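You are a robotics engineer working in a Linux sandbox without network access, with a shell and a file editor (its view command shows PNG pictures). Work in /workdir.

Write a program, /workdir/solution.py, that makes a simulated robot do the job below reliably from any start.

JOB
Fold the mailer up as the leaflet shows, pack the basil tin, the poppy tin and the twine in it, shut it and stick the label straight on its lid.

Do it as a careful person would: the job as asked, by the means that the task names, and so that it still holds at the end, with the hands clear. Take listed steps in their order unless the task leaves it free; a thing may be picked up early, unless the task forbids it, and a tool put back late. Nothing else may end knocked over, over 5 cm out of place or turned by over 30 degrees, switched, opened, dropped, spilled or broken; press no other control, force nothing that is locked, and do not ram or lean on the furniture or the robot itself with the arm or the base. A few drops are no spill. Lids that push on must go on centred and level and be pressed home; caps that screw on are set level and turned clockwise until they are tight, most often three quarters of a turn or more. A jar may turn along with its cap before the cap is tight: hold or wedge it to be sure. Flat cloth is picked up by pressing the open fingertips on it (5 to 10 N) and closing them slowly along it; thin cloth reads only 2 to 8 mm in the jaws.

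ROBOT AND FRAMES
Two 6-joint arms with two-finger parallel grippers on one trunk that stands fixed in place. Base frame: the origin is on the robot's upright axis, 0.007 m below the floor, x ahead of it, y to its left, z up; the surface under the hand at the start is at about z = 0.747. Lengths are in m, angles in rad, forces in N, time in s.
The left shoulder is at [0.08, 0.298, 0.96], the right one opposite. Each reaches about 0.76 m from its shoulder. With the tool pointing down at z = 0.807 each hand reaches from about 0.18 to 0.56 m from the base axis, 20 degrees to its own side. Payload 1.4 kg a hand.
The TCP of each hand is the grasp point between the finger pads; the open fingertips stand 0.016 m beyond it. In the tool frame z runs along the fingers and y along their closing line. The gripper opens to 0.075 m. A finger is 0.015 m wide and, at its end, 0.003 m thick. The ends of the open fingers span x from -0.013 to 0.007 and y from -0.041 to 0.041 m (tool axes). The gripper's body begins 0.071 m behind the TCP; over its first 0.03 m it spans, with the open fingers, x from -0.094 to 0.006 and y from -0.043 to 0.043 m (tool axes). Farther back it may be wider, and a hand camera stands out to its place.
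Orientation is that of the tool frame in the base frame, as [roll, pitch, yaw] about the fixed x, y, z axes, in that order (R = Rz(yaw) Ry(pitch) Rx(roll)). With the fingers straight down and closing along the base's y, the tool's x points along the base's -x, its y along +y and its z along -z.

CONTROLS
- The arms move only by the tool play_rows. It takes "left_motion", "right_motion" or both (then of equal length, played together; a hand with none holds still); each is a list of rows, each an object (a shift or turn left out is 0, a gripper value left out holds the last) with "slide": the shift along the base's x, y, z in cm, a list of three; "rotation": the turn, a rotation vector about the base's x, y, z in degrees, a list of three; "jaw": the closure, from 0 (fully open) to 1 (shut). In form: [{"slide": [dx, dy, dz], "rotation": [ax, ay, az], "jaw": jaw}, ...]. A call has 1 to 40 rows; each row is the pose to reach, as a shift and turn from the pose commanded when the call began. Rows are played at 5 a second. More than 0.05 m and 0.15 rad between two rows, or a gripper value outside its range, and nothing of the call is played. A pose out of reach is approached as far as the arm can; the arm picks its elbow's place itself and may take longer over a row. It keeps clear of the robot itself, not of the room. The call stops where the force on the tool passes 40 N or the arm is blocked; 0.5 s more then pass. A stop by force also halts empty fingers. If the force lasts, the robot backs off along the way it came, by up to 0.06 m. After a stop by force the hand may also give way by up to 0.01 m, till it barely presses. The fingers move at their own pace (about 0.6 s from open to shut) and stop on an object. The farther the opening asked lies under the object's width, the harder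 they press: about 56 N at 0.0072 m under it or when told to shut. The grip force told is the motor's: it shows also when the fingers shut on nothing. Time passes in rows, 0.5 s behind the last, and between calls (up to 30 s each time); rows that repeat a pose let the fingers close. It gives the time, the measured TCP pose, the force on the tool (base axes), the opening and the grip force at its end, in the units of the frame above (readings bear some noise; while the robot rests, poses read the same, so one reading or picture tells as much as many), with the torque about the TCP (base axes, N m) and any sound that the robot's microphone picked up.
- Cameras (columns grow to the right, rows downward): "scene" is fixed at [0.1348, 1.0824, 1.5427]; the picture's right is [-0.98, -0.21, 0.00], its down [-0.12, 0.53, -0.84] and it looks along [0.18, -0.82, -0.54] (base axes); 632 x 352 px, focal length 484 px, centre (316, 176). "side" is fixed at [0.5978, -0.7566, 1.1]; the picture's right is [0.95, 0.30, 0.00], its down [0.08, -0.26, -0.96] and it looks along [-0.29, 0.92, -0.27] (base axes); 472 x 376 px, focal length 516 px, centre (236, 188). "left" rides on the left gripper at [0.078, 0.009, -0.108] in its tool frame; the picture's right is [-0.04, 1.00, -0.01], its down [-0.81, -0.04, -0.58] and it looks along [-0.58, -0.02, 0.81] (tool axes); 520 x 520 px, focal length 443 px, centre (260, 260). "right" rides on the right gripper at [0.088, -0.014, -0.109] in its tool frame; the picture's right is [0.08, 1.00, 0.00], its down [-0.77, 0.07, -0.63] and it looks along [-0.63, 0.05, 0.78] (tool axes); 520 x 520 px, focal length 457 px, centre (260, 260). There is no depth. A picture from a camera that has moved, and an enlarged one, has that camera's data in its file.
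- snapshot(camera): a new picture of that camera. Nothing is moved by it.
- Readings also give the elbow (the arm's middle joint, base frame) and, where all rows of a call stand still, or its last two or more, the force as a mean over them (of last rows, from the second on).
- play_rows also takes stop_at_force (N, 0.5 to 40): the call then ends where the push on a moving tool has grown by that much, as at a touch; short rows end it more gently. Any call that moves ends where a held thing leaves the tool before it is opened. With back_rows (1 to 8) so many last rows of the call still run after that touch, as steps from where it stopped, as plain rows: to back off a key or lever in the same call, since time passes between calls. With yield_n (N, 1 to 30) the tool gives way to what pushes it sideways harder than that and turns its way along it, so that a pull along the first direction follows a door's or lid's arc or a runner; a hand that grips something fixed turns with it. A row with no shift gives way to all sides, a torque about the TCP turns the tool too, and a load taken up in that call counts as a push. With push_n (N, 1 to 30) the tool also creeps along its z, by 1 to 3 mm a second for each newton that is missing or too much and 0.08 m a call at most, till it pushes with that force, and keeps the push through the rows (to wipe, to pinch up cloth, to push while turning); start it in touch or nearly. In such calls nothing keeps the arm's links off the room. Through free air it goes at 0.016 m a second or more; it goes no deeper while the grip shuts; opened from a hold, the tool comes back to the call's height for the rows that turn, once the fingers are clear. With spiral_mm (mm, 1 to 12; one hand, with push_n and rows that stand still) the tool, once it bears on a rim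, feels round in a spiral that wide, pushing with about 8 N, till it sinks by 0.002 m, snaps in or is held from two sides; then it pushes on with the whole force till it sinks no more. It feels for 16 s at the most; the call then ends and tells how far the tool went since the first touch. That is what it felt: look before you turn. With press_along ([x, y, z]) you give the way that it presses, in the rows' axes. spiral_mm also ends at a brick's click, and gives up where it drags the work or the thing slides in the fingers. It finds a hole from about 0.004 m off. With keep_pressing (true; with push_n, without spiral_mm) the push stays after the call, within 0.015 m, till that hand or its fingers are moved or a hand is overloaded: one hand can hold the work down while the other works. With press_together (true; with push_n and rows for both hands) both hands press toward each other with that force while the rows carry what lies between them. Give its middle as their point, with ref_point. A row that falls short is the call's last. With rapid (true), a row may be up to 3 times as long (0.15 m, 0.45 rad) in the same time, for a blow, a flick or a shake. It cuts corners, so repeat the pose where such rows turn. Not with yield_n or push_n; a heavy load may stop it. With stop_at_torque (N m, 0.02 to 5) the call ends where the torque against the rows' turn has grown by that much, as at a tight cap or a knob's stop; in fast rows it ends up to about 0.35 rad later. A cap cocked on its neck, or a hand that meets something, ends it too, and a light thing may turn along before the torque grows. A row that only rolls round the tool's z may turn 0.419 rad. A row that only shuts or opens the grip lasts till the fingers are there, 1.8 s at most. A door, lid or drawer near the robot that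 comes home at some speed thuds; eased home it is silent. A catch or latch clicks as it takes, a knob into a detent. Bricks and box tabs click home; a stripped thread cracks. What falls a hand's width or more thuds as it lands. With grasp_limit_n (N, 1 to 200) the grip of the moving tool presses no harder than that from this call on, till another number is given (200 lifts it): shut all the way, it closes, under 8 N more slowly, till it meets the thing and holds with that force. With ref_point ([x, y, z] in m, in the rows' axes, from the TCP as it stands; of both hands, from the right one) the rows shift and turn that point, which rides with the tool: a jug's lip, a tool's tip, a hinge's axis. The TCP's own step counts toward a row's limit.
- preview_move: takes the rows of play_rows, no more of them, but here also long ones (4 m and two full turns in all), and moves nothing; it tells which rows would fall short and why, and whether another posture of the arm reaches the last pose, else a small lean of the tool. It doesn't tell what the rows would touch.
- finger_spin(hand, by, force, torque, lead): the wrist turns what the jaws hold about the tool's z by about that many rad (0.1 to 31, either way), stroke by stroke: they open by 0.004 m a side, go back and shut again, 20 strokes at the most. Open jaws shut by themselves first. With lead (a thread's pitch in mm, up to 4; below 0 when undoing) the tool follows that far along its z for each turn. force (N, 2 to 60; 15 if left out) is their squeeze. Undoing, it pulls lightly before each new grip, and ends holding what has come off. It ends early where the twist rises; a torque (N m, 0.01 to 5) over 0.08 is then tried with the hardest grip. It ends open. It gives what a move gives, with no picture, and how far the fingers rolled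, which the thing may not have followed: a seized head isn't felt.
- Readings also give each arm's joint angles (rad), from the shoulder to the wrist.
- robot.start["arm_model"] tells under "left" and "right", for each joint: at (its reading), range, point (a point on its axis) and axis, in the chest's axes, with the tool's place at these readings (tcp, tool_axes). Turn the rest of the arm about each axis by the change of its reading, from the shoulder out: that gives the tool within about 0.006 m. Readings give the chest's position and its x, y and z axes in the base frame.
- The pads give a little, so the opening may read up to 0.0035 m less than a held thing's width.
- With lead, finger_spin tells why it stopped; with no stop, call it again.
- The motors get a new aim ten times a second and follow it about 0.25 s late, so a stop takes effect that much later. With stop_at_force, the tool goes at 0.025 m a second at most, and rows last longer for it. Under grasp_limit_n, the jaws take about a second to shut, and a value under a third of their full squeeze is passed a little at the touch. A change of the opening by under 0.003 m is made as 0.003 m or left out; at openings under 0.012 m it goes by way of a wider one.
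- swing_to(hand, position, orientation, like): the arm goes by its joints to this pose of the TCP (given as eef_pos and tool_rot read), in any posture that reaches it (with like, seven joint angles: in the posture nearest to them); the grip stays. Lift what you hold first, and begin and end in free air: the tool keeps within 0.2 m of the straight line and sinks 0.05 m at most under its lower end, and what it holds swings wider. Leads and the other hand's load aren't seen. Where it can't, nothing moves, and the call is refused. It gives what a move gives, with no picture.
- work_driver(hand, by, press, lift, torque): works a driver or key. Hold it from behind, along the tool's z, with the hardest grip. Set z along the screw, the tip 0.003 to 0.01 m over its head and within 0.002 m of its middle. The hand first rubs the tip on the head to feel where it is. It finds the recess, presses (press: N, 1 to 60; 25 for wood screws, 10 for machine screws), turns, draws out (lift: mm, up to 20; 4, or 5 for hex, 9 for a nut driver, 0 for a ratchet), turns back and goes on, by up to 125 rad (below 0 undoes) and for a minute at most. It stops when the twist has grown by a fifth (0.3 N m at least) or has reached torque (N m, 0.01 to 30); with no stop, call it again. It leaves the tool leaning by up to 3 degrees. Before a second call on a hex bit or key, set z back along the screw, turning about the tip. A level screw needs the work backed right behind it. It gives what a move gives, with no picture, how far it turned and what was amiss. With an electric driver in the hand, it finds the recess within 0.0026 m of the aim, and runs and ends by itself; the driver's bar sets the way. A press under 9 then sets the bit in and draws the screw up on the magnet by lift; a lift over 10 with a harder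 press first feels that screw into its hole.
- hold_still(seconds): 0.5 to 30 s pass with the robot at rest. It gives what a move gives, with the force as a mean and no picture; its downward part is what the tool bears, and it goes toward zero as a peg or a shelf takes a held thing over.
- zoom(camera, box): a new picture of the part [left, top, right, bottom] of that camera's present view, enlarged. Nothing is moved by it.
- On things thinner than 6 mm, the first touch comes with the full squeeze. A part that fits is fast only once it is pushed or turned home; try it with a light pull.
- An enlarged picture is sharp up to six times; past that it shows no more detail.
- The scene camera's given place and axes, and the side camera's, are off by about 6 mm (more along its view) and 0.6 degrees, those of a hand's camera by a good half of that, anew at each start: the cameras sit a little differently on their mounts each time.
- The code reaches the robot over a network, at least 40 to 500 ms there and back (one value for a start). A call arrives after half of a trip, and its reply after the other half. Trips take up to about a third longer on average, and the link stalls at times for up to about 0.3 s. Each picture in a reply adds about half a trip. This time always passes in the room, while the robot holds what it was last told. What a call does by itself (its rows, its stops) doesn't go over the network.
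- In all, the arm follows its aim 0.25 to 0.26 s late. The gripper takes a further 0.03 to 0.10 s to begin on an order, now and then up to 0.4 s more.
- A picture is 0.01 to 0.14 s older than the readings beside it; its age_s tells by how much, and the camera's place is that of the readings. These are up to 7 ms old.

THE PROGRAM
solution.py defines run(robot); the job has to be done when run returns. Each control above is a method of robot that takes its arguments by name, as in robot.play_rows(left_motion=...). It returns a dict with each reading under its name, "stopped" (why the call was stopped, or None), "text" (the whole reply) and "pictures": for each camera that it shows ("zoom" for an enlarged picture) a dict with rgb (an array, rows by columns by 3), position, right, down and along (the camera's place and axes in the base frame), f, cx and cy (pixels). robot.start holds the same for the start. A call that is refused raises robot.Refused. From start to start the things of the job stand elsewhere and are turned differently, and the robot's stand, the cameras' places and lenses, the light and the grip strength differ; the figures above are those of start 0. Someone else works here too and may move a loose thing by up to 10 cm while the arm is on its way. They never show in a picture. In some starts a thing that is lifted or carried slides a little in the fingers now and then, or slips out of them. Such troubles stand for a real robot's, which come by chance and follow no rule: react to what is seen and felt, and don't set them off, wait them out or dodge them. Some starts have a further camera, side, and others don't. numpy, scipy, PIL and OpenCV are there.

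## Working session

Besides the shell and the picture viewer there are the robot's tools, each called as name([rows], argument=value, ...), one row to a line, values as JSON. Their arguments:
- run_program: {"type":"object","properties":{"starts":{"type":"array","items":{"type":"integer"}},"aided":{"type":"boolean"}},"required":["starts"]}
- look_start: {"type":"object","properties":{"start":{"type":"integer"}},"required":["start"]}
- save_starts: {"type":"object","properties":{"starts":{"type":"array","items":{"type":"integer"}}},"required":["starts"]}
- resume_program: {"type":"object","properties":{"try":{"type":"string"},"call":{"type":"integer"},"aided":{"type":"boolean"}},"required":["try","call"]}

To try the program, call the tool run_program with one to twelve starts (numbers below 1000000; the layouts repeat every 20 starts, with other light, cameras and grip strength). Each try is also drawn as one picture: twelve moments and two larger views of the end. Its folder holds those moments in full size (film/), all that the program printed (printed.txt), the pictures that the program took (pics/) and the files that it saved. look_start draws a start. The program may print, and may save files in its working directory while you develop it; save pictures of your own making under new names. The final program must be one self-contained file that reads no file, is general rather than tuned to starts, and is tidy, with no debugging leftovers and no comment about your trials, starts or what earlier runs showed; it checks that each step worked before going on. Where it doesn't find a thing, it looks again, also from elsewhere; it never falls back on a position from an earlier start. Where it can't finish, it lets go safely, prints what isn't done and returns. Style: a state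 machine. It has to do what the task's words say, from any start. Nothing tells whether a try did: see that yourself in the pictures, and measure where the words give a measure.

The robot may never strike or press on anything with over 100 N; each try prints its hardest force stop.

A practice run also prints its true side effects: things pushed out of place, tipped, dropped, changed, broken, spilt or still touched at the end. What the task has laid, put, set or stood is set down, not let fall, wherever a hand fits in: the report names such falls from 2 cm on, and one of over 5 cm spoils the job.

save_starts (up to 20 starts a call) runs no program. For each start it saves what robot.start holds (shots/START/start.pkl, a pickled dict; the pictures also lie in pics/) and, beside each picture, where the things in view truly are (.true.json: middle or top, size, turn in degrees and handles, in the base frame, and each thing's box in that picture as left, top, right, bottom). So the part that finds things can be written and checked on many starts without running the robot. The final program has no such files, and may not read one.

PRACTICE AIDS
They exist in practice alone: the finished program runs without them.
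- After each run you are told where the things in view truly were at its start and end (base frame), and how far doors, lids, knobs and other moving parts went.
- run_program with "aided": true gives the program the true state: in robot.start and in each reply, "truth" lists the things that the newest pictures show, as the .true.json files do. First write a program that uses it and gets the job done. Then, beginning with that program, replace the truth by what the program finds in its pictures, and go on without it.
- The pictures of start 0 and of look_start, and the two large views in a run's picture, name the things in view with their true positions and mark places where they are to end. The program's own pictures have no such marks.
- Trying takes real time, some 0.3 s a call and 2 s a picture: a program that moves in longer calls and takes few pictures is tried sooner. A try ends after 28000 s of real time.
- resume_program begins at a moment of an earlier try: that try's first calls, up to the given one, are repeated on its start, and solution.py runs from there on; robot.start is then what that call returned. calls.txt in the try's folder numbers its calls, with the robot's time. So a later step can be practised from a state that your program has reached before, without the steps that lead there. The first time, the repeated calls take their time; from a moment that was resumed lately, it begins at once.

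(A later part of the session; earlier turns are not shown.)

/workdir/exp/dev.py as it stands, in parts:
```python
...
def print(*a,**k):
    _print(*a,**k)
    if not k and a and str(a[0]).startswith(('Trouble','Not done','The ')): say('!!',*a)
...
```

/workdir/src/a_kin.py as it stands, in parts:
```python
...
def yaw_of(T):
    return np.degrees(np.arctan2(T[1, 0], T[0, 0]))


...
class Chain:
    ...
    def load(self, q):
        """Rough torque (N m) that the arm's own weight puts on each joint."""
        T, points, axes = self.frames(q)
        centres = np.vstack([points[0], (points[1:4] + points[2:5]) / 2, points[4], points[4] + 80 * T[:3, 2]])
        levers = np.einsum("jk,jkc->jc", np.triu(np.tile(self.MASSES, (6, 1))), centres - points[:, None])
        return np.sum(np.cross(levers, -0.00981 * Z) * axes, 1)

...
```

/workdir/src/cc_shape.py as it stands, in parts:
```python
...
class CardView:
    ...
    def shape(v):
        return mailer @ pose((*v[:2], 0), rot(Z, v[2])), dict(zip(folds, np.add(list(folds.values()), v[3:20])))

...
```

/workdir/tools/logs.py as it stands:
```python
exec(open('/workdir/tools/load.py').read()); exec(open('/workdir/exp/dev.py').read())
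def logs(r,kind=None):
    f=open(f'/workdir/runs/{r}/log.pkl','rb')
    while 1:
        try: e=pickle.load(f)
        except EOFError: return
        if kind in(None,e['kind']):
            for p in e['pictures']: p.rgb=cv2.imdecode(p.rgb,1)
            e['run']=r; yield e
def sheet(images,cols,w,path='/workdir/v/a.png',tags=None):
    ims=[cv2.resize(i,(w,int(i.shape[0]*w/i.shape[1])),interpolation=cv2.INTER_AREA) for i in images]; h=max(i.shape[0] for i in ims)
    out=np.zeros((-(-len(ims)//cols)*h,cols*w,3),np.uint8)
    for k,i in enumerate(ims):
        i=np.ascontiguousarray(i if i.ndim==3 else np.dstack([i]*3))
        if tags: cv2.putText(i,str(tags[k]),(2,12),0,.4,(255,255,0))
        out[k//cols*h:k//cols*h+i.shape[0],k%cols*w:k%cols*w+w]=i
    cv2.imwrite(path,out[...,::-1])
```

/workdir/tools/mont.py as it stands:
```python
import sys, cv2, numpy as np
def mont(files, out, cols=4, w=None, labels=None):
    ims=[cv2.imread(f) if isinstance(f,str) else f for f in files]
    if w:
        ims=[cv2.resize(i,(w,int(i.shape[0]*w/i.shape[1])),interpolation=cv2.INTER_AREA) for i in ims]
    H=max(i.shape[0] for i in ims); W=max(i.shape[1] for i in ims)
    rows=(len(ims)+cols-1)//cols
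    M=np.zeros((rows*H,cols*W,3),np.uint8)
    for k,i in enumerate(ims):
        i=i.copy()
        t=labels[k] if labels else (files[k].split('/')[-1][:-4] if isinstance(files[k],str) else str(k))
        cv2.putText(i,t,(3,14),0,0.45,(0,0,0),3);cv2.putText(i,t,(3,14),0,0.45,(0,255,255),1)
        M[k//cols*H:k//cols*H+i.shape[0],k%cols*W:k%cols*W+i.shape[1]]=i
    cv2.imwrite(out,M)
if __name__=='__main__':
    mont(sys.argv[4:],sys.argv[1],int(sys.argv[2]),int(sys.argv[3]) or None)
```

```bash
cd /workdir && for n in 101 102 109 110 115; do echo "== $n"; sed -n '/^FRONT #0/,/^BACK #0/p' runs/075_start$n/trace.txt | cut -c1-230; done
```

```text
== 101
FRONT #0 call 273 t 553
    dragged [array([-10.,  -3.,  -5.]), array([-10.,  -9.,  -4.])]
  fit [283] 0.98 moved -7 -14 -1.0  | err 0.5 -1.7 0.0 
    dragged [array([-2., -3., -5.]), array([ -5., -10.,  -3.])]
  fit [293] 0.98 moved 2 -1 -0.9  | err 0.6 -1.9 0.0 
  [302] ['stopped in row 12 (left hand): the force on the tool passed its limit at 40 N (the readings are from after the stop); the commanded pose is now the measured one']
!! Trouble in raising the front wall: a move ended early: stopped in row 12 (left hand): the force on the tool passed its limit at 40 N (the readings are from after the stop); the commanded pose is now the measured one
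  fit [313] 0.21 moved 69 -41 39.6  | err 20.3 -8.4 8.6 F=4/19
  fit [316] 0.34 moved 59 -44 35.9 F=34 LFE=17 RFE=15 RBE=-25 RT=111 RI=112 | err 10.5 -6.0 4.9 F=34/19 RFE=15/0 LFE=17/0 RT=111/-0
  fit [319] 0.35 moved 57 -45 35.1 F=37 B=21 LFE=16 RFE=16 RBE=-27 RT=114 RI=112 | err 7.9 -6.1 4.1 F=37/19 RFE=16/0 LFE=16/0 RT=114/-0
  fit [322] 0.33 moved 59 -44 35.7 F=35 LFE=17 RFE=15 RBE=-25 RT=115 RI=112 | err 9.9 -6.1 4.7 F=35/19 RFE=15/0 LFE=17/0 RT=115/-0
FRONT #1 call 322 t 641
  front 160 [341] d [ 43 -44   0] 32.4  F=100 B=26 LW=14
  front 162 [343] d [ 43 -44   0] 32.4  
    front 50:5.2/0 75:5.1/12 100:7.0/2 125:7.5/-2 140:9.0/-7 151:6.5/-7 158:6.5/-7 160:6.5/-8 162:6.5/-9 70:0.0/1
  fit [351] 0.98 moved 44 -46 32.4 F=55 | err -0.3 -1.9 0.1 
  fit [356] 0.99 moved -1 1 -0.2  | err -1.3 -0.9 -0.1 
FRONT #2 call 356 t 723
    dragged [array([-12.,   2.,  -6.]), array([ 5.,  1., -2.])]
  fit [366] 0.98 moved 10 -28 5.0  | err 0.7 -1.5 0.0 
  fit [371] 0.98 moved -0 -1 -0.0  | err 0.3 -2.1 -0.0 
    dragged [array([-6., -0., -5.]), array([ 1., -1., -3.])]
  fit [381] 0.97 moved 8 -10 1.0  | err 1.0 -1.7 -0.0 
    dragged [array([ 1., -1., -4.]), array([ 2.,  0., -1.])]
  fit [391] 0.97 moved 4 -2 0.3  | err 0.8 -1.5 0.0 
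  front 160 [407] d [-1  1  0] 0.0  F=152 RFE=-46 LFE=-46
  front 163 [409] d [-1  1  0] 0.0  F=160 RFE=-75 LFE=-75
    front 75:1.8/4 100:5.0/6 125:7.1/1 140:10.1/2 151:11.2/5 158:13.7/5 160:16.3/4 163:17.5/0 70:0.0/-0
  fit [417] 0.96 moved 0 -1 0.0 F=88 LFE=-36 RFE=-36 | err 1.0 -2.2 0.0 
BACK #0 call 417 t 834
== 102
FRONT #0 call 257 t 531
    dragged [array([-10.,   4.,  -6.]), array([-12.,  -4.,  -4.])]
  fit [267] 1.00 moved -9 -6 -2.4  | err 1.4 -0.1 -0.0 
  [269] ["right hand out of reach, approached as far as the arm can: row 14 (row 14: the arm would meet the robot's body; short by 0.012 m and 0.0 rad)"]
  [272] ["right hand out of reach, approached as far as the arm can: row 1 (row 1: the arm would meet the robot's body; short by 0.01 m and 0.017 rad)"]
  [275] ["right hand out of reach, approached as far as the arm can: row 1 (row 1: the arm would meet the robot's body; short by 0.02 m and 0.017 rad)"]
  [278] ["right hand out of reach, approached as far as the arm can: row 1 (row 1: the arm would meet the robot's body; short by 0.029 m and 0.017 rad)"]
!! Trouble in raising the front wall: a move ended early: out of reach
  [282] ["right hand out of reach, approached as far as the arm can: row 1 (row 1: the arm would meet the robot's body; short by 0.003 m and 0.0 rad)"]
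  [285] ["right hand out of reach, approached as far as the arm can: row 1 (row 1: the arm would meet the robot's body; short by 0.003 m and 0.0 rad)"]
  fit [294] 1.00 moved 0 -0 0.1  | err 1.5 -0.2 0.0 
FRONT #1 call 294 t 603
  [296] ["right hand out of reach, approached as far as the arm can: row 10 (row 10: the arm would meet the robot's body; short by 0.009 m and 0.017 rad)"]
  [299] ["right hand out of reach, approached as far as the arm can: row 1 (row 1: the arm would meet the robot's body; short by 0.01 m and 0.017 rad)"]
  [302] ["right hand out of reach, approached as far as the arm can: row 1 (row 1: the arm would meet the robot's body; short by 0.02 m and 0.017 rad)"]
  [305] ["right hand out of reach, approached as far as the arm can: row 1 (row 1: the arm would meet the robot's body; short by 0.028 m and 0.017 rad)"]
  [309] ["right hand out of reach, approached as far as the arm can: row 1 (row 1: the arm would meet the robot's body; short by 0.025 m and 0.035 rad)"]
  front 160 [328] d [ 2 -2  0] 1.4  F=151 B=29 RFE=-43 LFE=-43
  front 162 [330] d [ 2 -2  0] 1.5  F=160 RFE=-73 LFE=-73
    front 50:5.2/3 75:5.5/0 100:5.5/9 125:8.0/2 140:12.1/-0 151:12.1/3 158:14.7/4 160:17.4/2 162:17.5/-1 70:0.0/1
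  fit [338] 0.98 moved 4 -2 1.5 F=87 LFE=-34 RFE=-34 | err 1.7 -0.4 -0.0 
BACK #0 call 338 t 670
== 109
FRONT #0 call 227 t 455
    dragged [array([-4., -4., -4.]), array([-11.,  -4.,  -6.])]
  fit [237] 1.00 moved 1 4 0.2  | err 1.7 -0.8 -0.0 
  front 160 [256] d [-7  4  0] -2.4  F=160 RFE=-76 B=28 LFE=-76
  front 161 [258] d [-7  4  0] -2.4  
    front 50:5.2/-2 75:4.6/11 100:6.4/11 125:9.0/3 140:13.2/5 151:16.5/6 158:17.5/5 160:17.5/3 161:17.5/3 70:0.0/1
  fit [266] 0.51 moved 13 2 -1.6 F=125 LFE=88 RFE=84 | err 9.6 -1.6 -0.1 LFE=88/-40 RFE=84/-40 F=125/88
  fit [272] 0.51 moved -6 -4 -0.2 B=-17 L=21 Fl=-6 RBE=-39 RO=12 RT=-3 RI=-4 RW=7 | err 3.9 -5.9 -0.3 LFE=88/-40 RFE=84/-40 RO=12/0 F=125/88
FRONT #1 call 272 t 531
    dragged [array([ 1., -1., -4.]), array([ 2.,  2., -4.])]
  fit [282] 0.43 moved -7 7 1.8 LO=-1 | err 5.6 0.5 0.6 LFE=88/-40 RFE=84/-40 RI=-6/0 F=126/88 B=-14/28
  fit [288] 0.57 moved -4 -2 -0.7 Floor=-14 F=99 B=9 L=6 Fl=1 LFE=3 LI=4 RFE=-6 RBE=-1 | err 1.6 -1.4 -0.0 LFE=3/-40 RFE=-6/-40 RT=-7/0 RO=11/0 F=99/88 B=9/28
  front 160 [302] d [-2  1  0] -0.0  F=104 RFE=-40 LFE=-40
  front 162 [304] d [-2  1  0] -0.0  F=108
    front 140:1.1/-0 151:1.8/3 158:4.1/3 160:5.7/2 162:6.7/2 70:0.0/-20
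  fit [312] 0.92 moved 1 0 -0.4 F=81 B=22 LFE=-39 RFE=-37 | err 1.6 -0.8 -0.2 RT=-8/0 RO=7/0 RI=-6/0 B=22/28
BACK #0 call 312 t 604
== 110
FRONT #0 call 223 t 452
    dragged [array([-10.,   5.,  -3.]), array([-16., -10.,  -5.])]
  fit [233] 1.00 moved -9 -4 0.1  | err 1.7 -0.6 0.1 
    left travel spare -0 ends -1 39
  front 160 [254] d [-7  5  0] -2.8  F=161 RFE=-77 B=29 LFE=-77
  front 161 [256] d [-7  5  0] -2.8  
    front 50:5.2/-2 75:4.7/11 100:6.3/11 125:8.6/4 140:13.1/5 151:17.5/6 158:17.5/3 160:17.5/3 161:17.5/3 70:0.0/1
  fit [264] 0.85 moved -11 4 -1.0 Floor=30 F=49 | err -11.6 -0.8 0.2 LFE=-2/-41 RFE=-1/-41 F=49/89
FRONT #1 call 264 t 528
    right travel spare 2 ends 85 1
    left travel spare 2 ends 86 0
    dragged [array([-11.,   2.,  -3.]), array([-12.,  -8.,  -4.])]
  fit [274] 0.36 moved -14 0 0.1  | err -13.7 -0.4 -0.0 RFE=-7/-41 LFE=-1/-41 RO=-6/0 F=52/89 B=35/28
  fit [277] 0.43 moved -14 -0 0.2 B=48 L=8 Fl=17 LW=30 RO=-10 RW=14 | err -13.3 -0.7 0.1 RFE=-0/-41 LFE=-2/-41 RO=-10/0 F=51/89 B=48/28
    dragged [array([-8.,  2., -3.]), array([-11.,  -3.,  -4.])]
  fit [287] 0.41 moved -2 -2 -0.4  | err -14.1 -1.5 0.4 LFE=-2/-41 RFE=-1/-41 RO=-11/0 F=49/89 B=50/28
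  fit [293] 0.52 moved 15 1 -0.0 F=34 B=58 L=-0 Fl=4 LW=21 RFE=-16 RO=-21 RW=4 | err 0.8 -0.9 0.4 LFE=-6/-41 RFE=-16/-41 LO=-11/0 RO=-21/0 F=34/89 B=58/28
    dragged [array([ 6., -2., -2.]), array([ 6., -2., -2.])]
  fit [303] 0.54 moved 4 2 -0.9 LO=-5 | err 2.5 1.0 -0.2 LFE=-6/-41 RFE=-15/-41 RO=-20/-0 F=34/89 B=58/28
  fit [309] 0.60 moved -1 -0 0.3 LFE=-12 | err 1.1 0.5 0.1 RFE=-13/-41 LFE=-12/-41 RO=-17/-0 F=36/89 B=57/28
  front 160 [325] d [-1 -1  0] -0.1  F=158 LFE=-71 RFE=-71
  front 162 [327] d [-1 -1  0] -0.1  LFE=-74 RFE=-74
    front 75:2.8/-10 100:4.0/-8 125:4.0/-3 140:6.5/-4 151:6.5/-0 158:6.5/1 160:7.1/2 162:8.2/2 70:0.0/-0
  fit [335] 0.79 moved 2 -2 0.1 F=91 B=50 LFE=-39 RFE=-40 RO=-8 | err 2.3 -0.8 0.4 RO=-8/0 B=50/28
BACK #0 call 335 t 660
== 115
FRONT #0 call 213 t 422
    dragged [array([-16.,   4.,  -8.]), array([-13.,  -1.,  -6.])]
  fit [223] 0.99 moved -2 -8 2.4  | err 2.5 -1.3 0.1 
    left travel spare -0 ends -1 41
  front 160 [243] d [-6  6  0] -2.8  F=160 RFE=-76 B=29 LFE=-76
  front 161 [245] d [-6  6  0] -2.8  
    front 50:5.2/-4 75:4.4/9 100:5.9/16 125:9.8/3 140:13.8/5 151:17.5/6 158:17.5/5 160:17.5/3 161:17.5/3 70:0.0/3
  fit [253] 0.57 moved 7 4 -1.3 F=115 | err 7.6 -0.7 0.0 LFE=-2/-39 RFE=-3/-39 F=115/88
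FRONT #1 call 253 t 493
    right travel spare 2 ends 77 -1
    dragged [array([-5.,  0., -6.]), array([ 2.,  2., -4.])]
  fit [263] 0.63 moved -7 -1 -0.0  | err 3.6 -0.8 -0.1 RFE=-3/-39 LFE=-2/-39 F=115/88
  front 160 [278] d [-4  1  0] 0.1  RFE=-72 LFE=-72
  front 162 [280] d [-4  1  0] 0.0  RFE=-74 LFE=-74
    front 125:0.5/8 140:6.4/1 151:7.8/2 158:9.9/2 160:11.5/3 162:13.2/3 70:0.0/1
  fit [288] 0.57 moved 12 0 1.1 F=122 | err 8.6 0.1 0.0 RFE=-5/-40 LFE=-4/-40 F=122/91
FRONT #2 call 288 t 552
  front 160 [300] d [-19   0   0] -0.0  F=84 RFE=-40 LFE=-40
  front 163 [302] d [-19   0   0] -0.0  
    front 140:1.4/-1 151:1.3/-2 158:1.7/-4 160:1.9/-4 163:2.1/-4 70:0.0/-7
  fit [310] 0.96 moved -16 -2 -0.1 F=80 LFE=-39 RFE=-40 | err 2.7 -1.6 0.0 
BACK #0 call 310 t 589
```

```bash
cd /workdir && cat tools/mtest.py; cat tools/load.py; cat src/b_model.py | sed -n 1,98p
```

```text
exec(open('/workdir/tools/logs.py').read())
def draw(v,M,f,c=(255,0,255)):
    im=v.picture.rgb.copy(); im[v.free==0]//=2; fr=panel_frames(M,f); px,_,_,w,seen=v.rims(fr,RIM_POINTS+v.near_faces(fr)[RIM_PANELS])
    for p in px[seen]: cv2.circle(im,tuple((p*8).astype(int).tolist()),7,c,-1,cv2.LINE_AA,3)
    return im
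class R: pass
say=_print; log=lambda *a,**k:0
ims=[];tags=[]
for r in sys.argv[1:]:
    r,*only=r.split(':')
    for e in logs(r,'measure'):
        if only and str(e['n']) not in only: continue
        j=Job.__new__(Job); j.__dict__.update(e); j.robot=R(); j.robot.n=e['n']; j.robot.truth=e['truth']
        if 'fixed' not in e:
            j.fixed=set()
            for s in 'left','right':
                if e['measured'][s+' outer']>80:
                    for k in j.fixed,j.folds,j.measured: k.update({'front':88.3,**{f'{s} {p}':v for p,v in LATCHED.items()}})
        j.measure(e['pictures'],len(e['pictures'])>2)
        if only: ims+=[draw(CardView(p,j.arms),j.mailer,j.folds) for p in e['pictures']]; tags+=[r[9:]+':%d'%e['n']]*len(e['pictures'])
if ims: sheet(ims,min(4,len(ims)),400,tags=tags)
import glob,sys,pickle,json,os
sys.path.insert(0,'/workdir/tools')
for f in sorted(glob.glob('/workdir/src/*.py')): exec(compile(open(f).read(),f,'exec'))
from plot import plot,grid
from mont import mont
np.set_printoptions(precision=2,suppress=True,linewidth=200)
def rd(r,h): return pose(np.array(r[h+'_eef_pos'])*1000,Rotation.from_euler('xyz',r[h+'_tool_rot']).as_matrix())
TN={'front wall':'front','back wall':'back','lid':'lid'}
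for s in('left','right'): TN.update({s+' front ear':s+' front ear',s+' back ear':s+' back ear',s+' outer wall':s+' outer',s+' wall top':s+' top',s+' inner wall':s+' inner',s+' lid wing':s+' wing'})
def true_flat(truth):
    C={'mailer':(0,0),'mailer front wall':(-81.3,0),'mailer back wall':(81.7,0),'mailer lid':(161.5,0)}
    for n,s in(('left',1),('right',-1)):
        for k,v in{'front ear':(-80.2,123.5),'back ear':(80.1,123.5),'inner wall':(0,192.2),'outer wall':(0,131),'wall top':(0,161.9),'lid wing':(162.2,112.1)}.items(): C[f'mailer {n} {k}']=(v[0],s*v[1])
    A=np.array([C[t['name']] for t in truth if t['name'] in C]); B=1000*np.array([t['centre'] for t in truth if t['name'] in C])
    a=(A-A.mean(0))@[1,1j]; b=(B-B.mean(0))[:,:2]@[1,1j]; R=rotvec(np.angle((b*a.conj()).sum())*Z)
    return pose(B.mean(0)-R@np.r_[A.mean(0),0],R)
def loadpic(f):
    p=json.load(open(f[:-4]+'.json')); p['rgb']=cv2.imread(f)[:,:,::-1].copy(); return Picture(p)
# ------------------------------------------------------- the mailer's shape
# Mailer frame: origin in the middle of the floor panel, x toward the lid, y to the left; mm.

CARD = 3.0


def mirrored(half):
    return half + [(x, -y) for x, y in half[::-1] if y]


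def mailer_panels():
    """Each panel's parent, a point and the axis of its crease, and its outline in the flat blank."""
    panels = {
        "floor": (None, 54 * X, Y, mirrored([(-54, 103.3), (54, 103.3)])),
        "front": ("floor", -54 * X, Y, mirrored([(-97.7, 0), (-99.2, 5.5), (-103.2, 9.5), (-108.7, 11),
                                                  (-108.7, 101.6), (-54, 101.6)])),
        "back": ("floor", 54 * X, -Y, mirrored([(54, 101.6), (109.5, 101.6)])),
        "lid": ("back", 108.8 * X, -Y, mirrored([(109.5, 93.6), (214.5, 93.6)])),
        "flap": ("lid", 213 * X, -Y, mirrored([(214.5, 88.4), (241.5, 88.4), (249.9, 86.7), (257.1, 82),
                                               (261.8, 74.8), (263.5, 66.4)])),
    }
    ear = [(57.3, 101.6), (57.3, 146.3), (62.3, 151.3), (90.8, 151.3), (105.2, 126.5), (106.8, 101.6)]
    wing = [(111.8, 93.6), (113.2, 100), (117.5, 108.5), (124, 116.5), (133, 124), (144, 131.8), (156.3, 139.3),
            (191.7, 139.3), (207.8, 93.6)]
    for side, s in (("left", 1), ("right", -1)):
        for name, parent, crease, outline in (
                ("front ear", "front", 100, [(-x, y) for x, y in ear]),
                ("back ear", "back", 100, ear),
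                ("outer", "floor", 103.3, [(-55.5, 103.3), (-55.5, 159.8), (55.5, 159.8), (55.5, 103.3)]),
                ("top", side + " outer", 158.3, [(-51.5, 159.8), (-51.5, 165.1), (51.5, 165.1), (51.5, 159.8)]),
                ("inner", side + " top", 165.1, [(-51.5, 165.1), (-48.8, 219.3), (48.8, 219.3), (51.5, 165.1)]),
                ("wing", "lid", 92.3, wing)):
            panels[f"{side} {name}"] = (parent, s * crease * Y, s * X, [(x, s * y) for x, y in outline])
    return panels


PANELS = mailer_panels()


def panel_poses(folds):
    """Pose of each panel in the mailer frame, from the fold angles in degrees; the floor's is its tipping back."""
    poses = {}
    for name, (parent, point, axis, _) in PANELS.items():
        poses[name] = poses.get(parent, np.eye(4)) @ hinge(point, axis, folds.get(name, 0))
    return poses


def within(outline, points):
    """Which of the points lie inside the polygon."""
    x, y = points[..., 0], points[..., 1]
    inside = np.zeros(x.shape, bool)
    for (x0, y0), (x1, y1) in zip(outline, np.roll(outline, -1, 0)):
        if y0 != y1:
            inside ^= ((y0 > y) != (y1 > y)) & (x < x0 + (y - y0) * (x1 - x0) / (y1 - y0))
    return inside


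def on_blank(points):
    return np.any([within(panel[3], points) for panel in PANELS.values()], axis=0)


def rim(outline, step):
    """Points along a polygon, with their outward normals."""
    points, normals = [], []
    corners = np.c_[np.array(outline, float), np.zeros(len(outline))]
    for a, b in zip(corners, np.roll(corners, -1, 0)):
        count = max(1, round(np.linalg.norm(b - a) / step))
        normal = unit(np.cross(b - a, Z))
        if within(outline, (a + b) / 2 + 0.1 * normal):
            normal = -normal
        points += [a + (b - a) * (k + 0.5) / count for k in range(count)]
        normals += [normal] * count
    return np.array(points), np.array(normals)


def panel_rims(step):
    """Points along all the panels' rims: with their outward normals, their panels' numbers and whether the card is cut there."""
    parts = []
    for number, panel in enumerate(PANELS.values()):
        points, normals = rim(panel[3], step)
        joined = on_blank(points + 0.5 * normals) | on_blank(points + 3 * normals)
        parts.append((points, normals, np.full(len(points), number), ~joined))
    return [np.concatenate(column) for column in zip(*parts)]


def surface(outline, step):
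    """Points that cover a polygon."""
    low, high = np.min(outline, 0), np.max(outline, 0)
    grid = np.array([(x, y, 0) for x, y in product(*map(np.arange, low + step / 2, high, (step, step)))])
    return np.vstack([grid[within(outline, grid)], rim(outline, step)[0]])


SURFACES = {name: surface(panel[3], 6) for name, panel in PANELS.items()}


def card_points(mailer, folds):
    return np.vstack([apply(mailer @ T, SURFACES[name]) for name, T in panel_poses(folds).items()])
```

```bash
cd /workdir && echo == 106; sed -n '/^RIGHT_SIDE #0/,$p' runs/075_start106/trace.txt | cut -c1-200; echo == 117;  sed -n '/^LEFT_SIDE #0/,$p' runs/075_start117/trace.txt | cut -c1-200; echo == 109; sed -n '/^FLAP #0/,$p' runs/075_start109/trace.txt | cut -c1-200
```

```text
== 106
RIGHT_SIDE #0 call 386 t 906
    lid gap 2.5
  fit [396] 0.94 moved -5 -5 -0.2  | err -0.6 -0.3 -0.2 
    right outer 40:1.2/-2 65:0.8/0 92:0.8/-0
    right top 60:2.6/-2
    right top 90:2.5/-5
    right inner 35:2.9/-3 70:2.2/1
    drawn 8.8 [2. 4. 2.]
  fit [415] 0.82 moved -10 3 -0.7 RO=89 RT=63 RI=97 | err -0.5 -0.8 -0.8 RT=63/80
  fit [421] 0.85 moved 0 -0 0.2  | err -0.5 -0.8 -0.3 RT=62/80 RFE=78/90
RIGHT_SIDE #1 call 421 t 992
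    lid gap 2.5
  [426] ['heard: click, click']
  fit [431] 0.91 moved -7 -2 -0.3  | err -0.6 -0.5 -0.5 
    right outer 80:0.0/-1 92:0.1/6
    right inner 35:2.9/-15 70:1.8/-16
    drawn 8.7 [2. 1. 2.]
  fit [446] 0.90 moved -1 -0 0.1 RT=55 | err -0.5 -0.4 -0.7 
  fit [452] 0.90 moved 4 1 -1.3  | err 0.2 -0.6 -0.2 RT=54/81 RFE=81/90
RIGHT_SIDE #2 call 452 t 1068
    lid gap 2.2
  fit [460] 0.92 moved -3 4 0.2  | err -0.5 -1.3 -0.4 
    right outer 80:0.0/-2 92:0.1/5
    right inner 35:2.9/-16 70:1.8/-15
    drawn 8.8 [2. 1. 2.]
  fit [475] 0.91 moved -1 1 -0.2  | err -0.6 -1.7 -0.4 
  fit [481] 0.90 moved 9 -3 -0.7  | err -0.3 -1.0 -0.3 RT=53/82 RFE=82/90
RIGHT_SIDE #3 call 481 t 1133
== 117
LEFT_SIDE #0 call 409 t 857
    lid gap 2.4
  fit [419] 0.91 moved -8 -11 0.1 B=87 | err 1.5 -1.7 -0.1 
  fit [425] 0.82 moved -1 -2 0.0  | err 3.2 -2.1 0.2 
    left outer 40:1.2/-3 65:0.7/-1 92:0.5/-0
    left top 60:2.6/-0
    left top 90:2.5/-1
    left inner 35:2.9/6 70:3.6/8
    drawn 17.2 [ 2. -1.  1.]
  fit [444] 0.76 moved -17 5 -0.8 LO=87 LT=79 LI=98 | err 1.8 13.7 0.1 LI=98/46 LT=79/56
    drawn 7.1 [3. 6. 4.]
  fit [461] 0.91 moved -1 -12 -0.5 LO=15 LT=30 LI=73 | err 2.1 -0.7 -0.4 LI=73/50
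  fit [467] 0.95 moved -3 -7 -1.5 B=72 | err 1.4 -2.0 -0.2 LI=75/50 LT=33/56
LEFT_SIDE #1 call 467 t 993
    lid gap 2.4
  fit [477] 0.63 moved -9 -4 -0.4 B=85 | err 2.3 -2.0 -0.7 LI=73/50
    left outer 40:1.7/-7 65:0.7/-1 92:0.7/-0
    left top 60:2.9/-7
    left top 90:2.8/-13
    left inner 35:0.0/-12 70:1.6/-18
  [491] ['stopped in row 1 (left hand): the held thing left the tool; the commanded pose is now the measured one']
    drawn 9.2 [ 1. -3.  2.]
  fit [499] 0.88 moved -24 -10 -2.4 LT=7 | err 2.2 -2.5 -0.3 LI=74/40
  fit [503] 0.92 moved 1 -0 0.3  | err 3.1 -3.1 -0.2 LI=71/40
  fit [509] 0.92 moved -6 2 -1.5 B=73 | err 1.5 -2.0 -0.2 LI=73/40 LT=11/44 LBE=79/66
LEFT_SIDE #2 call 509 t 1087
    lid gap 2.4
  fit [519] 0.86 moved -11 -2 0.1 B=87 | err 1.2 -2.2 -0.3 LI=72/40
    left outer 40:1.5/-7 65:0.5/-1 92:0.5/4
    left top 60:2.9/28
    left top 90:2.8/-3
    left inner 35:0.0/5 70:3.4/9
    drawn 8.2 [ 2. -1.  0.]
  fit [538] 0.91 moved -5 -2 -1.2 LT=35 | err 0.6 -1.3 0.0 LI=70/50
  fit [544] 0.89 moved 2 4 -1.6 B=74 | err 1.9 -1.3 -0.4 LI=71/50 LT=37/56
LEFT_SIDE #3 call 544 t 1172
== 109
FLAP #0 call 653 t 1368
    lid gap 2.4
  fit [663] 0.84 moved -2 -3 1.3  | err 3.2 -1.0 1.0 
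    left wing 45:2.8/-3 90:2.0/1 135:2.4/2
    pinched 11.1
    wing gap 6.2
    flap 18:4.9/7 32:5.7/12 48:7.2/-3 65:6.7/-7 85:5.3/-8 105:3.9/-4
  fit [688] 0.91 moved 5 -7 0.6 Fl=59 LW=106 | err 1.8 -0.9 -0.0 
SHUT #0 call 688 t 1450
  lid 25 [-19.  -0. -36.] [696] d [-1  1  0] 0.2 tilt[1] Fl=99 B=90 LBE=90 L=4 LI=99 LO=90 LT=80 LW=103 LFE=90 RW=87
  lid 45 [-33.  -3. -47.] [698] d [-1  2  0] -0.3  Fl=116 L=7 F=89
  lid 62 [-20. -13. -54.] [700] d [ 2 12  0] 0.5  L=24
  lid 70 [-20. -15. -60.] [702] d [ 3 14  0] 0.5  L=28
  lid 78 [-50. -46. -77.] [705] d [ 4 17  0] 0.7  Fl=103 L=12
  fit [714] 0.83 moved -24 -18 -3.9 L=20 Fl=68 | err 3.0 -1.0 0.1 
  fit [719] 0.89 moved -1 -0 -0.1  | err 1.8 -1.2 0.0 
SHUT #1 call 719 t 1508
  lid 45 [-37.  -1. -48.] [727] d [2 2 0] 1.6 tilt[1] Fl=116 L=7
  lid 62 [-23.  -6. -52.] [729] d [4 6 0] 1.5 tilt[1] L=24
  lid 70 [-23.  -7. -58.] [731] d [3 6 0] 1.3 tilt[1] L=28
  lid 78 [10. 18. 21.] [734] d [ 6 18  0] 2.3  RFE=90 RT=81 RI=98 RO=90 L=10
  fit [743] 0.93 moved -56 35 20.1 L=14 | err 1.3 -1.3 -0.3 
  fit [748] 0.91 moved 1 -0 0.4  | err 1.5 -1.7 -0.2 
SHUT #2 call 748 t 1560
```

```bash
cd /workdir && for n in 101 102 108 110 114; do echo == $n; sed -n '/^WING #0/,/^LABEL #0/p' runs/075_start$n/trace.txt | grep -v "lid gap\|pinched\|wing 45" | cut -c1-150; done; sed -n '/^WING #0/,/^FLAP #0/p' runs/075_start109/trace.txt | cut -c1-150; ls runs/075_start109/pics | tail -60 | grep png | tr '\n' ' '
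```

```text
== 101
WING #0 call 715 t 1540
  fit [723] 0.93 moved 2 -1 0.1  | err -0.0 -1.8 -0.1 
  fit [737] 0.93 moved 4 -2 0.6 RW=85 | err 0.3 -1.5 0.0 
FLAP #0 call 737 t 1583
  fit [745] 0.94 moved -1 -0 -0.2  | err -0.3 -0.8 0.3 
    wing gap 6.2
    flap 18:4.9/2 32:5.1/8 48:6.1/14 65:8.1/-9 85:6.5/-7 105:4.7/-6
  fit [769] 0.92 moved 1 -8 0.9 Fl=61 LW=106 | err 0.4 -1.9 0.0 
SHUT #0 call 769 t 1656
  lid 25 [8. 4. 1.] [778] d [-1  1  0] -0.2  Fl=116 L=27 B=91 LBE=90 LI=99 LO=90 LW=103 LT=80 RW=86 LFE=90
  [779] ['stopped in row 2 (right hand): the held thing left the tool; the commanded pose is now the measured one']
  lid 45 [8. 5. 6.] [783] d [2 1 0] 0.6  Fl=112 L=51 RW=88
  lid 62 [6. 6. 9.] [785] d [2 1 0] 0.7  L=68
  lid 70 [2. 6. 4.] [787] d [2 1 0] 0.6  L=72
  [789] ['stopped in row 4 (right hand): the held thing left the tool; the commanded pose is now the measured one']
  lid 78 [-2.  4.  5.] [793] d [1 1 0] 0.6  Fl=98 L=81
  fit [802] 0.87 moved -4 -5 0.9 L=113 Fl=89 | err 0.2 -2.5 0.1 
LABEL #0 call 802 t 1712
== 102
WING #0 call 723 t 1562
  fit [731] 0.93 moved -1 -0 -0.1  | err 0.5 -0.9 -0.2 
  fit [745] 0.92 moved 2 2 -0.7 RW=85 | err 1.2 -0.2 0.1 
FLAP #0 call 745 t 1606
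  fit [753] 0.92 moved 3 -1 0.4  | err 0.9 0.8 0.5 
    wing gap 6.5
    flap 18:4.9/5 32:5.5/11 48:6.8/1 65:6.9/-13 85:4.4/-4 105:3.9/-3
  fit [778] 0.92 moved 3 -7 0.3 Fl=57 LW=106 | err 1.6 -0.7 0.1 
SHUT #0 call 778 t 1677
  lid 25 [ 9.  3. -1.] [786] d [-2  0  0] -0.1  Fl=116 L=26 B=91 LBE=90 LI=99 LO=90 LW=103 LT=80 RW=86 LFE=90 F=89
  lid 45 [8. 3. 2.] [788] d [-1  0  0] 0.1  L=47
  lid 62 [6. 3. 8.] [790] d [-1  0  0] 0.2  L=66 RW=88
  lid 70 [4. 2. 5.] [792] d [-1  0  0] 0.0  L=72
  lid 78 [1. 2. 4.] [795] d [-2  0  0] 0.1  Fl=98 L=80
  fit [804] 0.83 moved -8 -5 -0.1 L=113 Fl=89 | err 1.7 -0.7 -0.2 
LABEL #0 call 804 t 1728
== 108
WING #0 call 546 t 1235
  fit [554] 0.94 moved -3 0 0.4  | err 2.6 -1.9 -0.3 
  fit [568] 0.92 moved 4 1 -0.6 RW=86 | err 3.2 -0.7 -0.1 
FLAP #0 call 568 t 1279
  fit [576] 0.92 moved 1 1 0.1  | err 3.6 0.5 0.3 
    wing gap 6.2
    flap 18:4.9/6 32:5.7/12 48:7.2/-1 65:6.9/-7 85:5.6/-5 105:4.4/-5
  fit [600] 0.93 moved 3 -7 1.1 Fl=57 LW=105 | err 3.4 -0.8 0.1 
SHUT #0 call 600 t 1351
  lid 25 [ 6.  1. -2.] [609] d [-4  1  0] -0.2  Fl=116 L=24 B=91 LBE=90 LI=99 LO=90 LW=103 LT=80 RW=86 LFE=90 F=89
  lid 45 [7. 3. 1.] [611] d [-1  0  0] 0.7  Fl=112 L=48
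  lid 62 [5. 3. 6.] [613] d [-1  0  0] 0.7  Fl=114 L=66 RW=88
  lid 70 [3. 2. 3.] [615] d [-1  0  0] 0.9  L=71
  [617] ['stopped in row 5 (right hand): the held thing left the tool; the commanded pose is now the measured one']
  lid 78 [-4.  0.  2.] [621] d [-1  0  1] 0.8  Fl=99 L=79
  fit [630] 0.86 moved -5 -7 1.7 L=106 Fl=89 | err 4.0 -2.6 0.3 
LABEL #0 call 630 t 1408
== 110
WING #0 call 641 t 1376
  fit [649] 0.91 moved 1 1 0.1  | err 1.6 -0.9 0.2 
  fit [663] 0.89 moved 0 -1 0.6 RW=88 | err 1.7 -0.8 0.2 
FLAP #0 call 663 t 1419
  fit [671] 0.95 moved 4 1 0.3  | err 1.1 0.2 0.5 
    wing gap 6.3
    flap 18:4.9/7 32:5.7/12 48:7.3/-5 65:6.5/-7 85:5.1/-3 105:4.3/-2
  fit [696] 0.91 moved 3 -8 0.0 Fl=55 LW=107 | err 1.7 -0.7 0.1 
SHUT #0 call 696 t 1492
  lid 25 [ 9.  1. -2.] [705] d [-2  1  0] -0.2  Fl=115 L=26 B=91 LBE=90 LI=98 LO=90 LW=103 LT=81 RW=89 LFE=90 F=89
  lid 45 [6. 2. 2.] [707] d [0 1 0] -0.2  L=47
  lid 62 [6. 1. 5.] [709] d [0 1 0] -0.1  L=64
  lid 70 [2. 2. 2.] [711] d [0 1 0] -0.2  L=69
  [713] ['stopped in row 5 (right hand): the held thing left the tool; the commanded pose is now the measured one']
  lid 78 [-3.  1.  2.] [717] d [-1  0  0] 0.1  Fl=99 L=79
  fit [726] 0.84 moved -2 -6 -0.0 L=110 Fl=89 | err 5.8 -1.4 0.1 
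LABEL #0 call 726 t 1545
== 114
WING #0 call 666 t 1408
  fit [674] 0.84 moved -0 2 -0.1  | err 5.1 -1.8 -0.2 
  fit [688] 0.86 moved 1 -3 0.3 RW=89 | err 5.6 -2.1 -0.2 LFE=90/-59 RFE=90/-59 F=88/83
FLAP #0 call 688 t 1449
  fit [696] 0.82 moved 5 -1 1.5  | err 3.6 -2.6 0.8 
  fit [702] 0.85 moved -1 -1 -0.5  | err 3.7 -1.4 0.7 
    wing gap 6.2
    flap 18:4.9/7 32:5.8/12 48:7.4/-7 65:6.2/-7 85:4.7/-5 105:3.9/-1
  fit [727] 0.88 moved 14 2 -0.5 Fl=55 LW=105 | err 7.0 -2.2 0.1 LFE=90/-59 RFE=90/-59 F=88/83
SHUT #0 call 727 t 1531
  lid 25 [10.  3.  1.] [736] d [-7  2  0] -0.1  Fl=117 L=31 B=91 LBE=90 LI=99 LO=90 LW=102 LT=80 RW=90 F=83
  lid 45 [7. 2. 4.] [738] d [-3  2  0] -0.2  L=52
  lid 62 [6. 2. 5.] [740] d [-3  2  0] -0.3  L=69
  lid 70 [3. 1. 2.] [742] d [-3  2  0] -0.2  L=74
  [744] ['stopped in row 5 (right hand): the held thing left the tool; the commanded pose is now the measured one']
  lid 78 [0. 2. 6.] [748] d [-3  2  0] -0.1  Fl=91 L=87
  fit [757] 0.86 moved 1 -1 -0.1 L=109 Fl=91 | err 4.7 -2.4 -0.0 LFE=90/-59 RFE=90/-59 F=88/83
LABEL #0 call 757 t 1580
WING #0 call 631 t 1325
    lid gap 2.4
  fit [639] 0.95 moved 5 -0 0.3  | err 1.5 -1.8 -0.2 
    right wing 45:2.8/2 90:3.1/-3 135:2.4/0
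    pinched 10.8
  fit [653] 0.93 moved 4 -3 0.4 RW=86 | err 1.8 -1.6 -0.0 
FLAP #0 call 653 t 1368
662_left.png 665_left.png 685_left.png 689_left.png 690_right.png 697_left.png 698_right.png 712_left.png 713_right.png 722_left.png 723_right.png 748_left.png 749_right.png 757_zoom.png 759_zoom.png 761_zoom.png 763_zoom.png 766_zoom.png 775_left.png 776_right.png 780_left.png 781_right.png 789_zoom.png 791_zoom.png 793_zoom.png 796_zoom.png 804_left.png 805_right.png 809_left.png 810_right.png 
```

```bash
cd /workdir && P=runs/075_start109/pics; python3 tools/mont.py v/a.png 4 400 $P/748_left.png $P/749_right.png $P/757_zoom.png $P/759_zoom.png $P/761_zoom.png $P/766_zoom.png $P/789_zoom.png $(ls runs/075_start110/pics/*zoom.png | tail -6 | head -1); sed -n 689,706p runs/075_start109/calls.txt
```

```text
689 1457.8 s play_rows
690 1459.7 s play_rows
691 1460.9 s play_rows
692 1465.9 s play_rows
693 1467.1 s play_rows
694 1469.8 s play_rows
695 1471.6 s play_rows
696 1471.7 s zoom
697 1473.8 s play_rows
698 1478.0 s zoom
699 1479.9 s play_rows
700 1480.0 s zoom
701 1481.3 s play_rows
702 1481.5 s zoom
703 1482.9 s play_rows
704 1484.6 s play_rows
705 1484.7 s zoom
706 1486.0 s play_rows
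```

View /workdir/v/a.png

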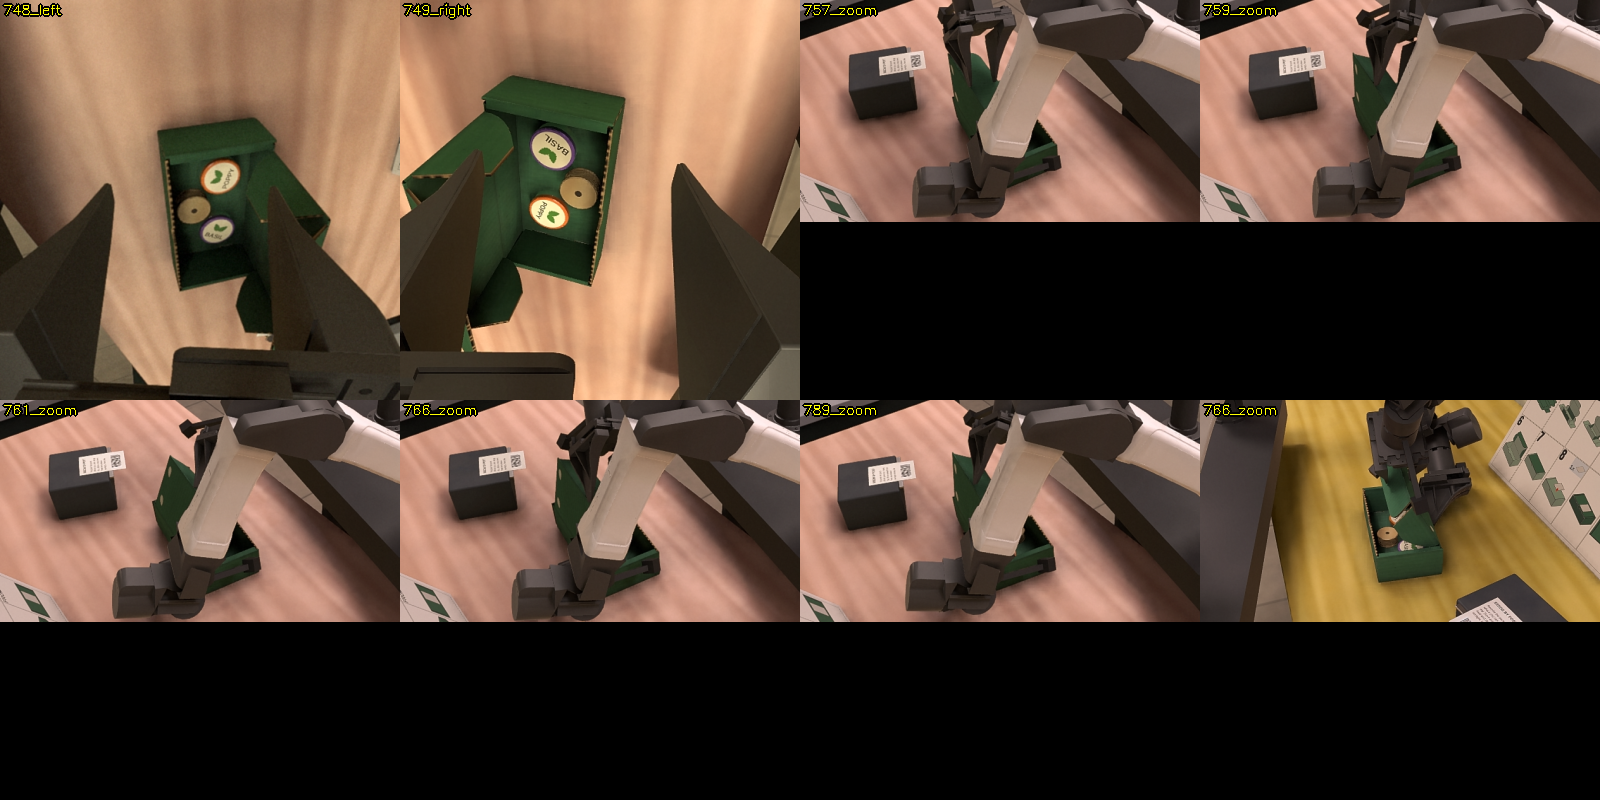

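```bash
cd /workdir && cat > /tmp/a.py <<'E'
exec(open('/workdir/tools/logs.py').read())
P='/workdir/runs/075_start109/pics/'
ims=[cv2.imread(P+f'{n}_zoom.png')[...,::-1] for n in (757,759,761,766)]
print(ims[0].shape)
h,w=ims[0].shape[:2]
sheet([i[:,int(.25*w):int(.7*w)] for i in ims],4,400)
d,n=pickle.load(open('/workdir/runs/075_start109/state_688_SHUT.pkl','rb')); print(d['mailer'][:3,3],yaw_of(d['mailer']),{k:round(v) for k,v in d['folds'].items()})
for r,c in (110,696),(108,600),(101,769):
    d,n=pickle.load(open(f'/workdir/runs/075_start{r}/state_{c}_SHUT.pkl','rb')); print(d['mailer'][:3,3],yaw_of(d['mailer']),{k:round(v) for k,v in d['folds'].items() if k in ('lid','back','flap')})
E
python3 /tmp/a.py
```

```text
(352, 632, 3)
[387.8  30.2 745.2] 1.9545530370732767 {'floor': 0, 'front': 88, 'back': 89, 'lid': 2, 'flap': 59, 'left front ear': 89, 'left back ear': 90, 'left outer': 90, 'left top': 82, 'left inner': 98, 'left wing': 106, 'right front ear': 89, 'right back ear': 89, 'right outer': 90, 'right top': 82, 'right inner': 98, 'right wing': 87}
[391.   -4.2 730.9] 3.4162030966208548 {'back': 89, 'lid': 3, 'flap': 55}
[387.5  -2.1 728.3] 1.0072322543497298 {'back': 89, 'lid': 3, 'flap': 57}
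[392.9  -8.7 736.3] 3.2769700303824774 {'back': 89, 'lid': 2, 'flap': 61}
```

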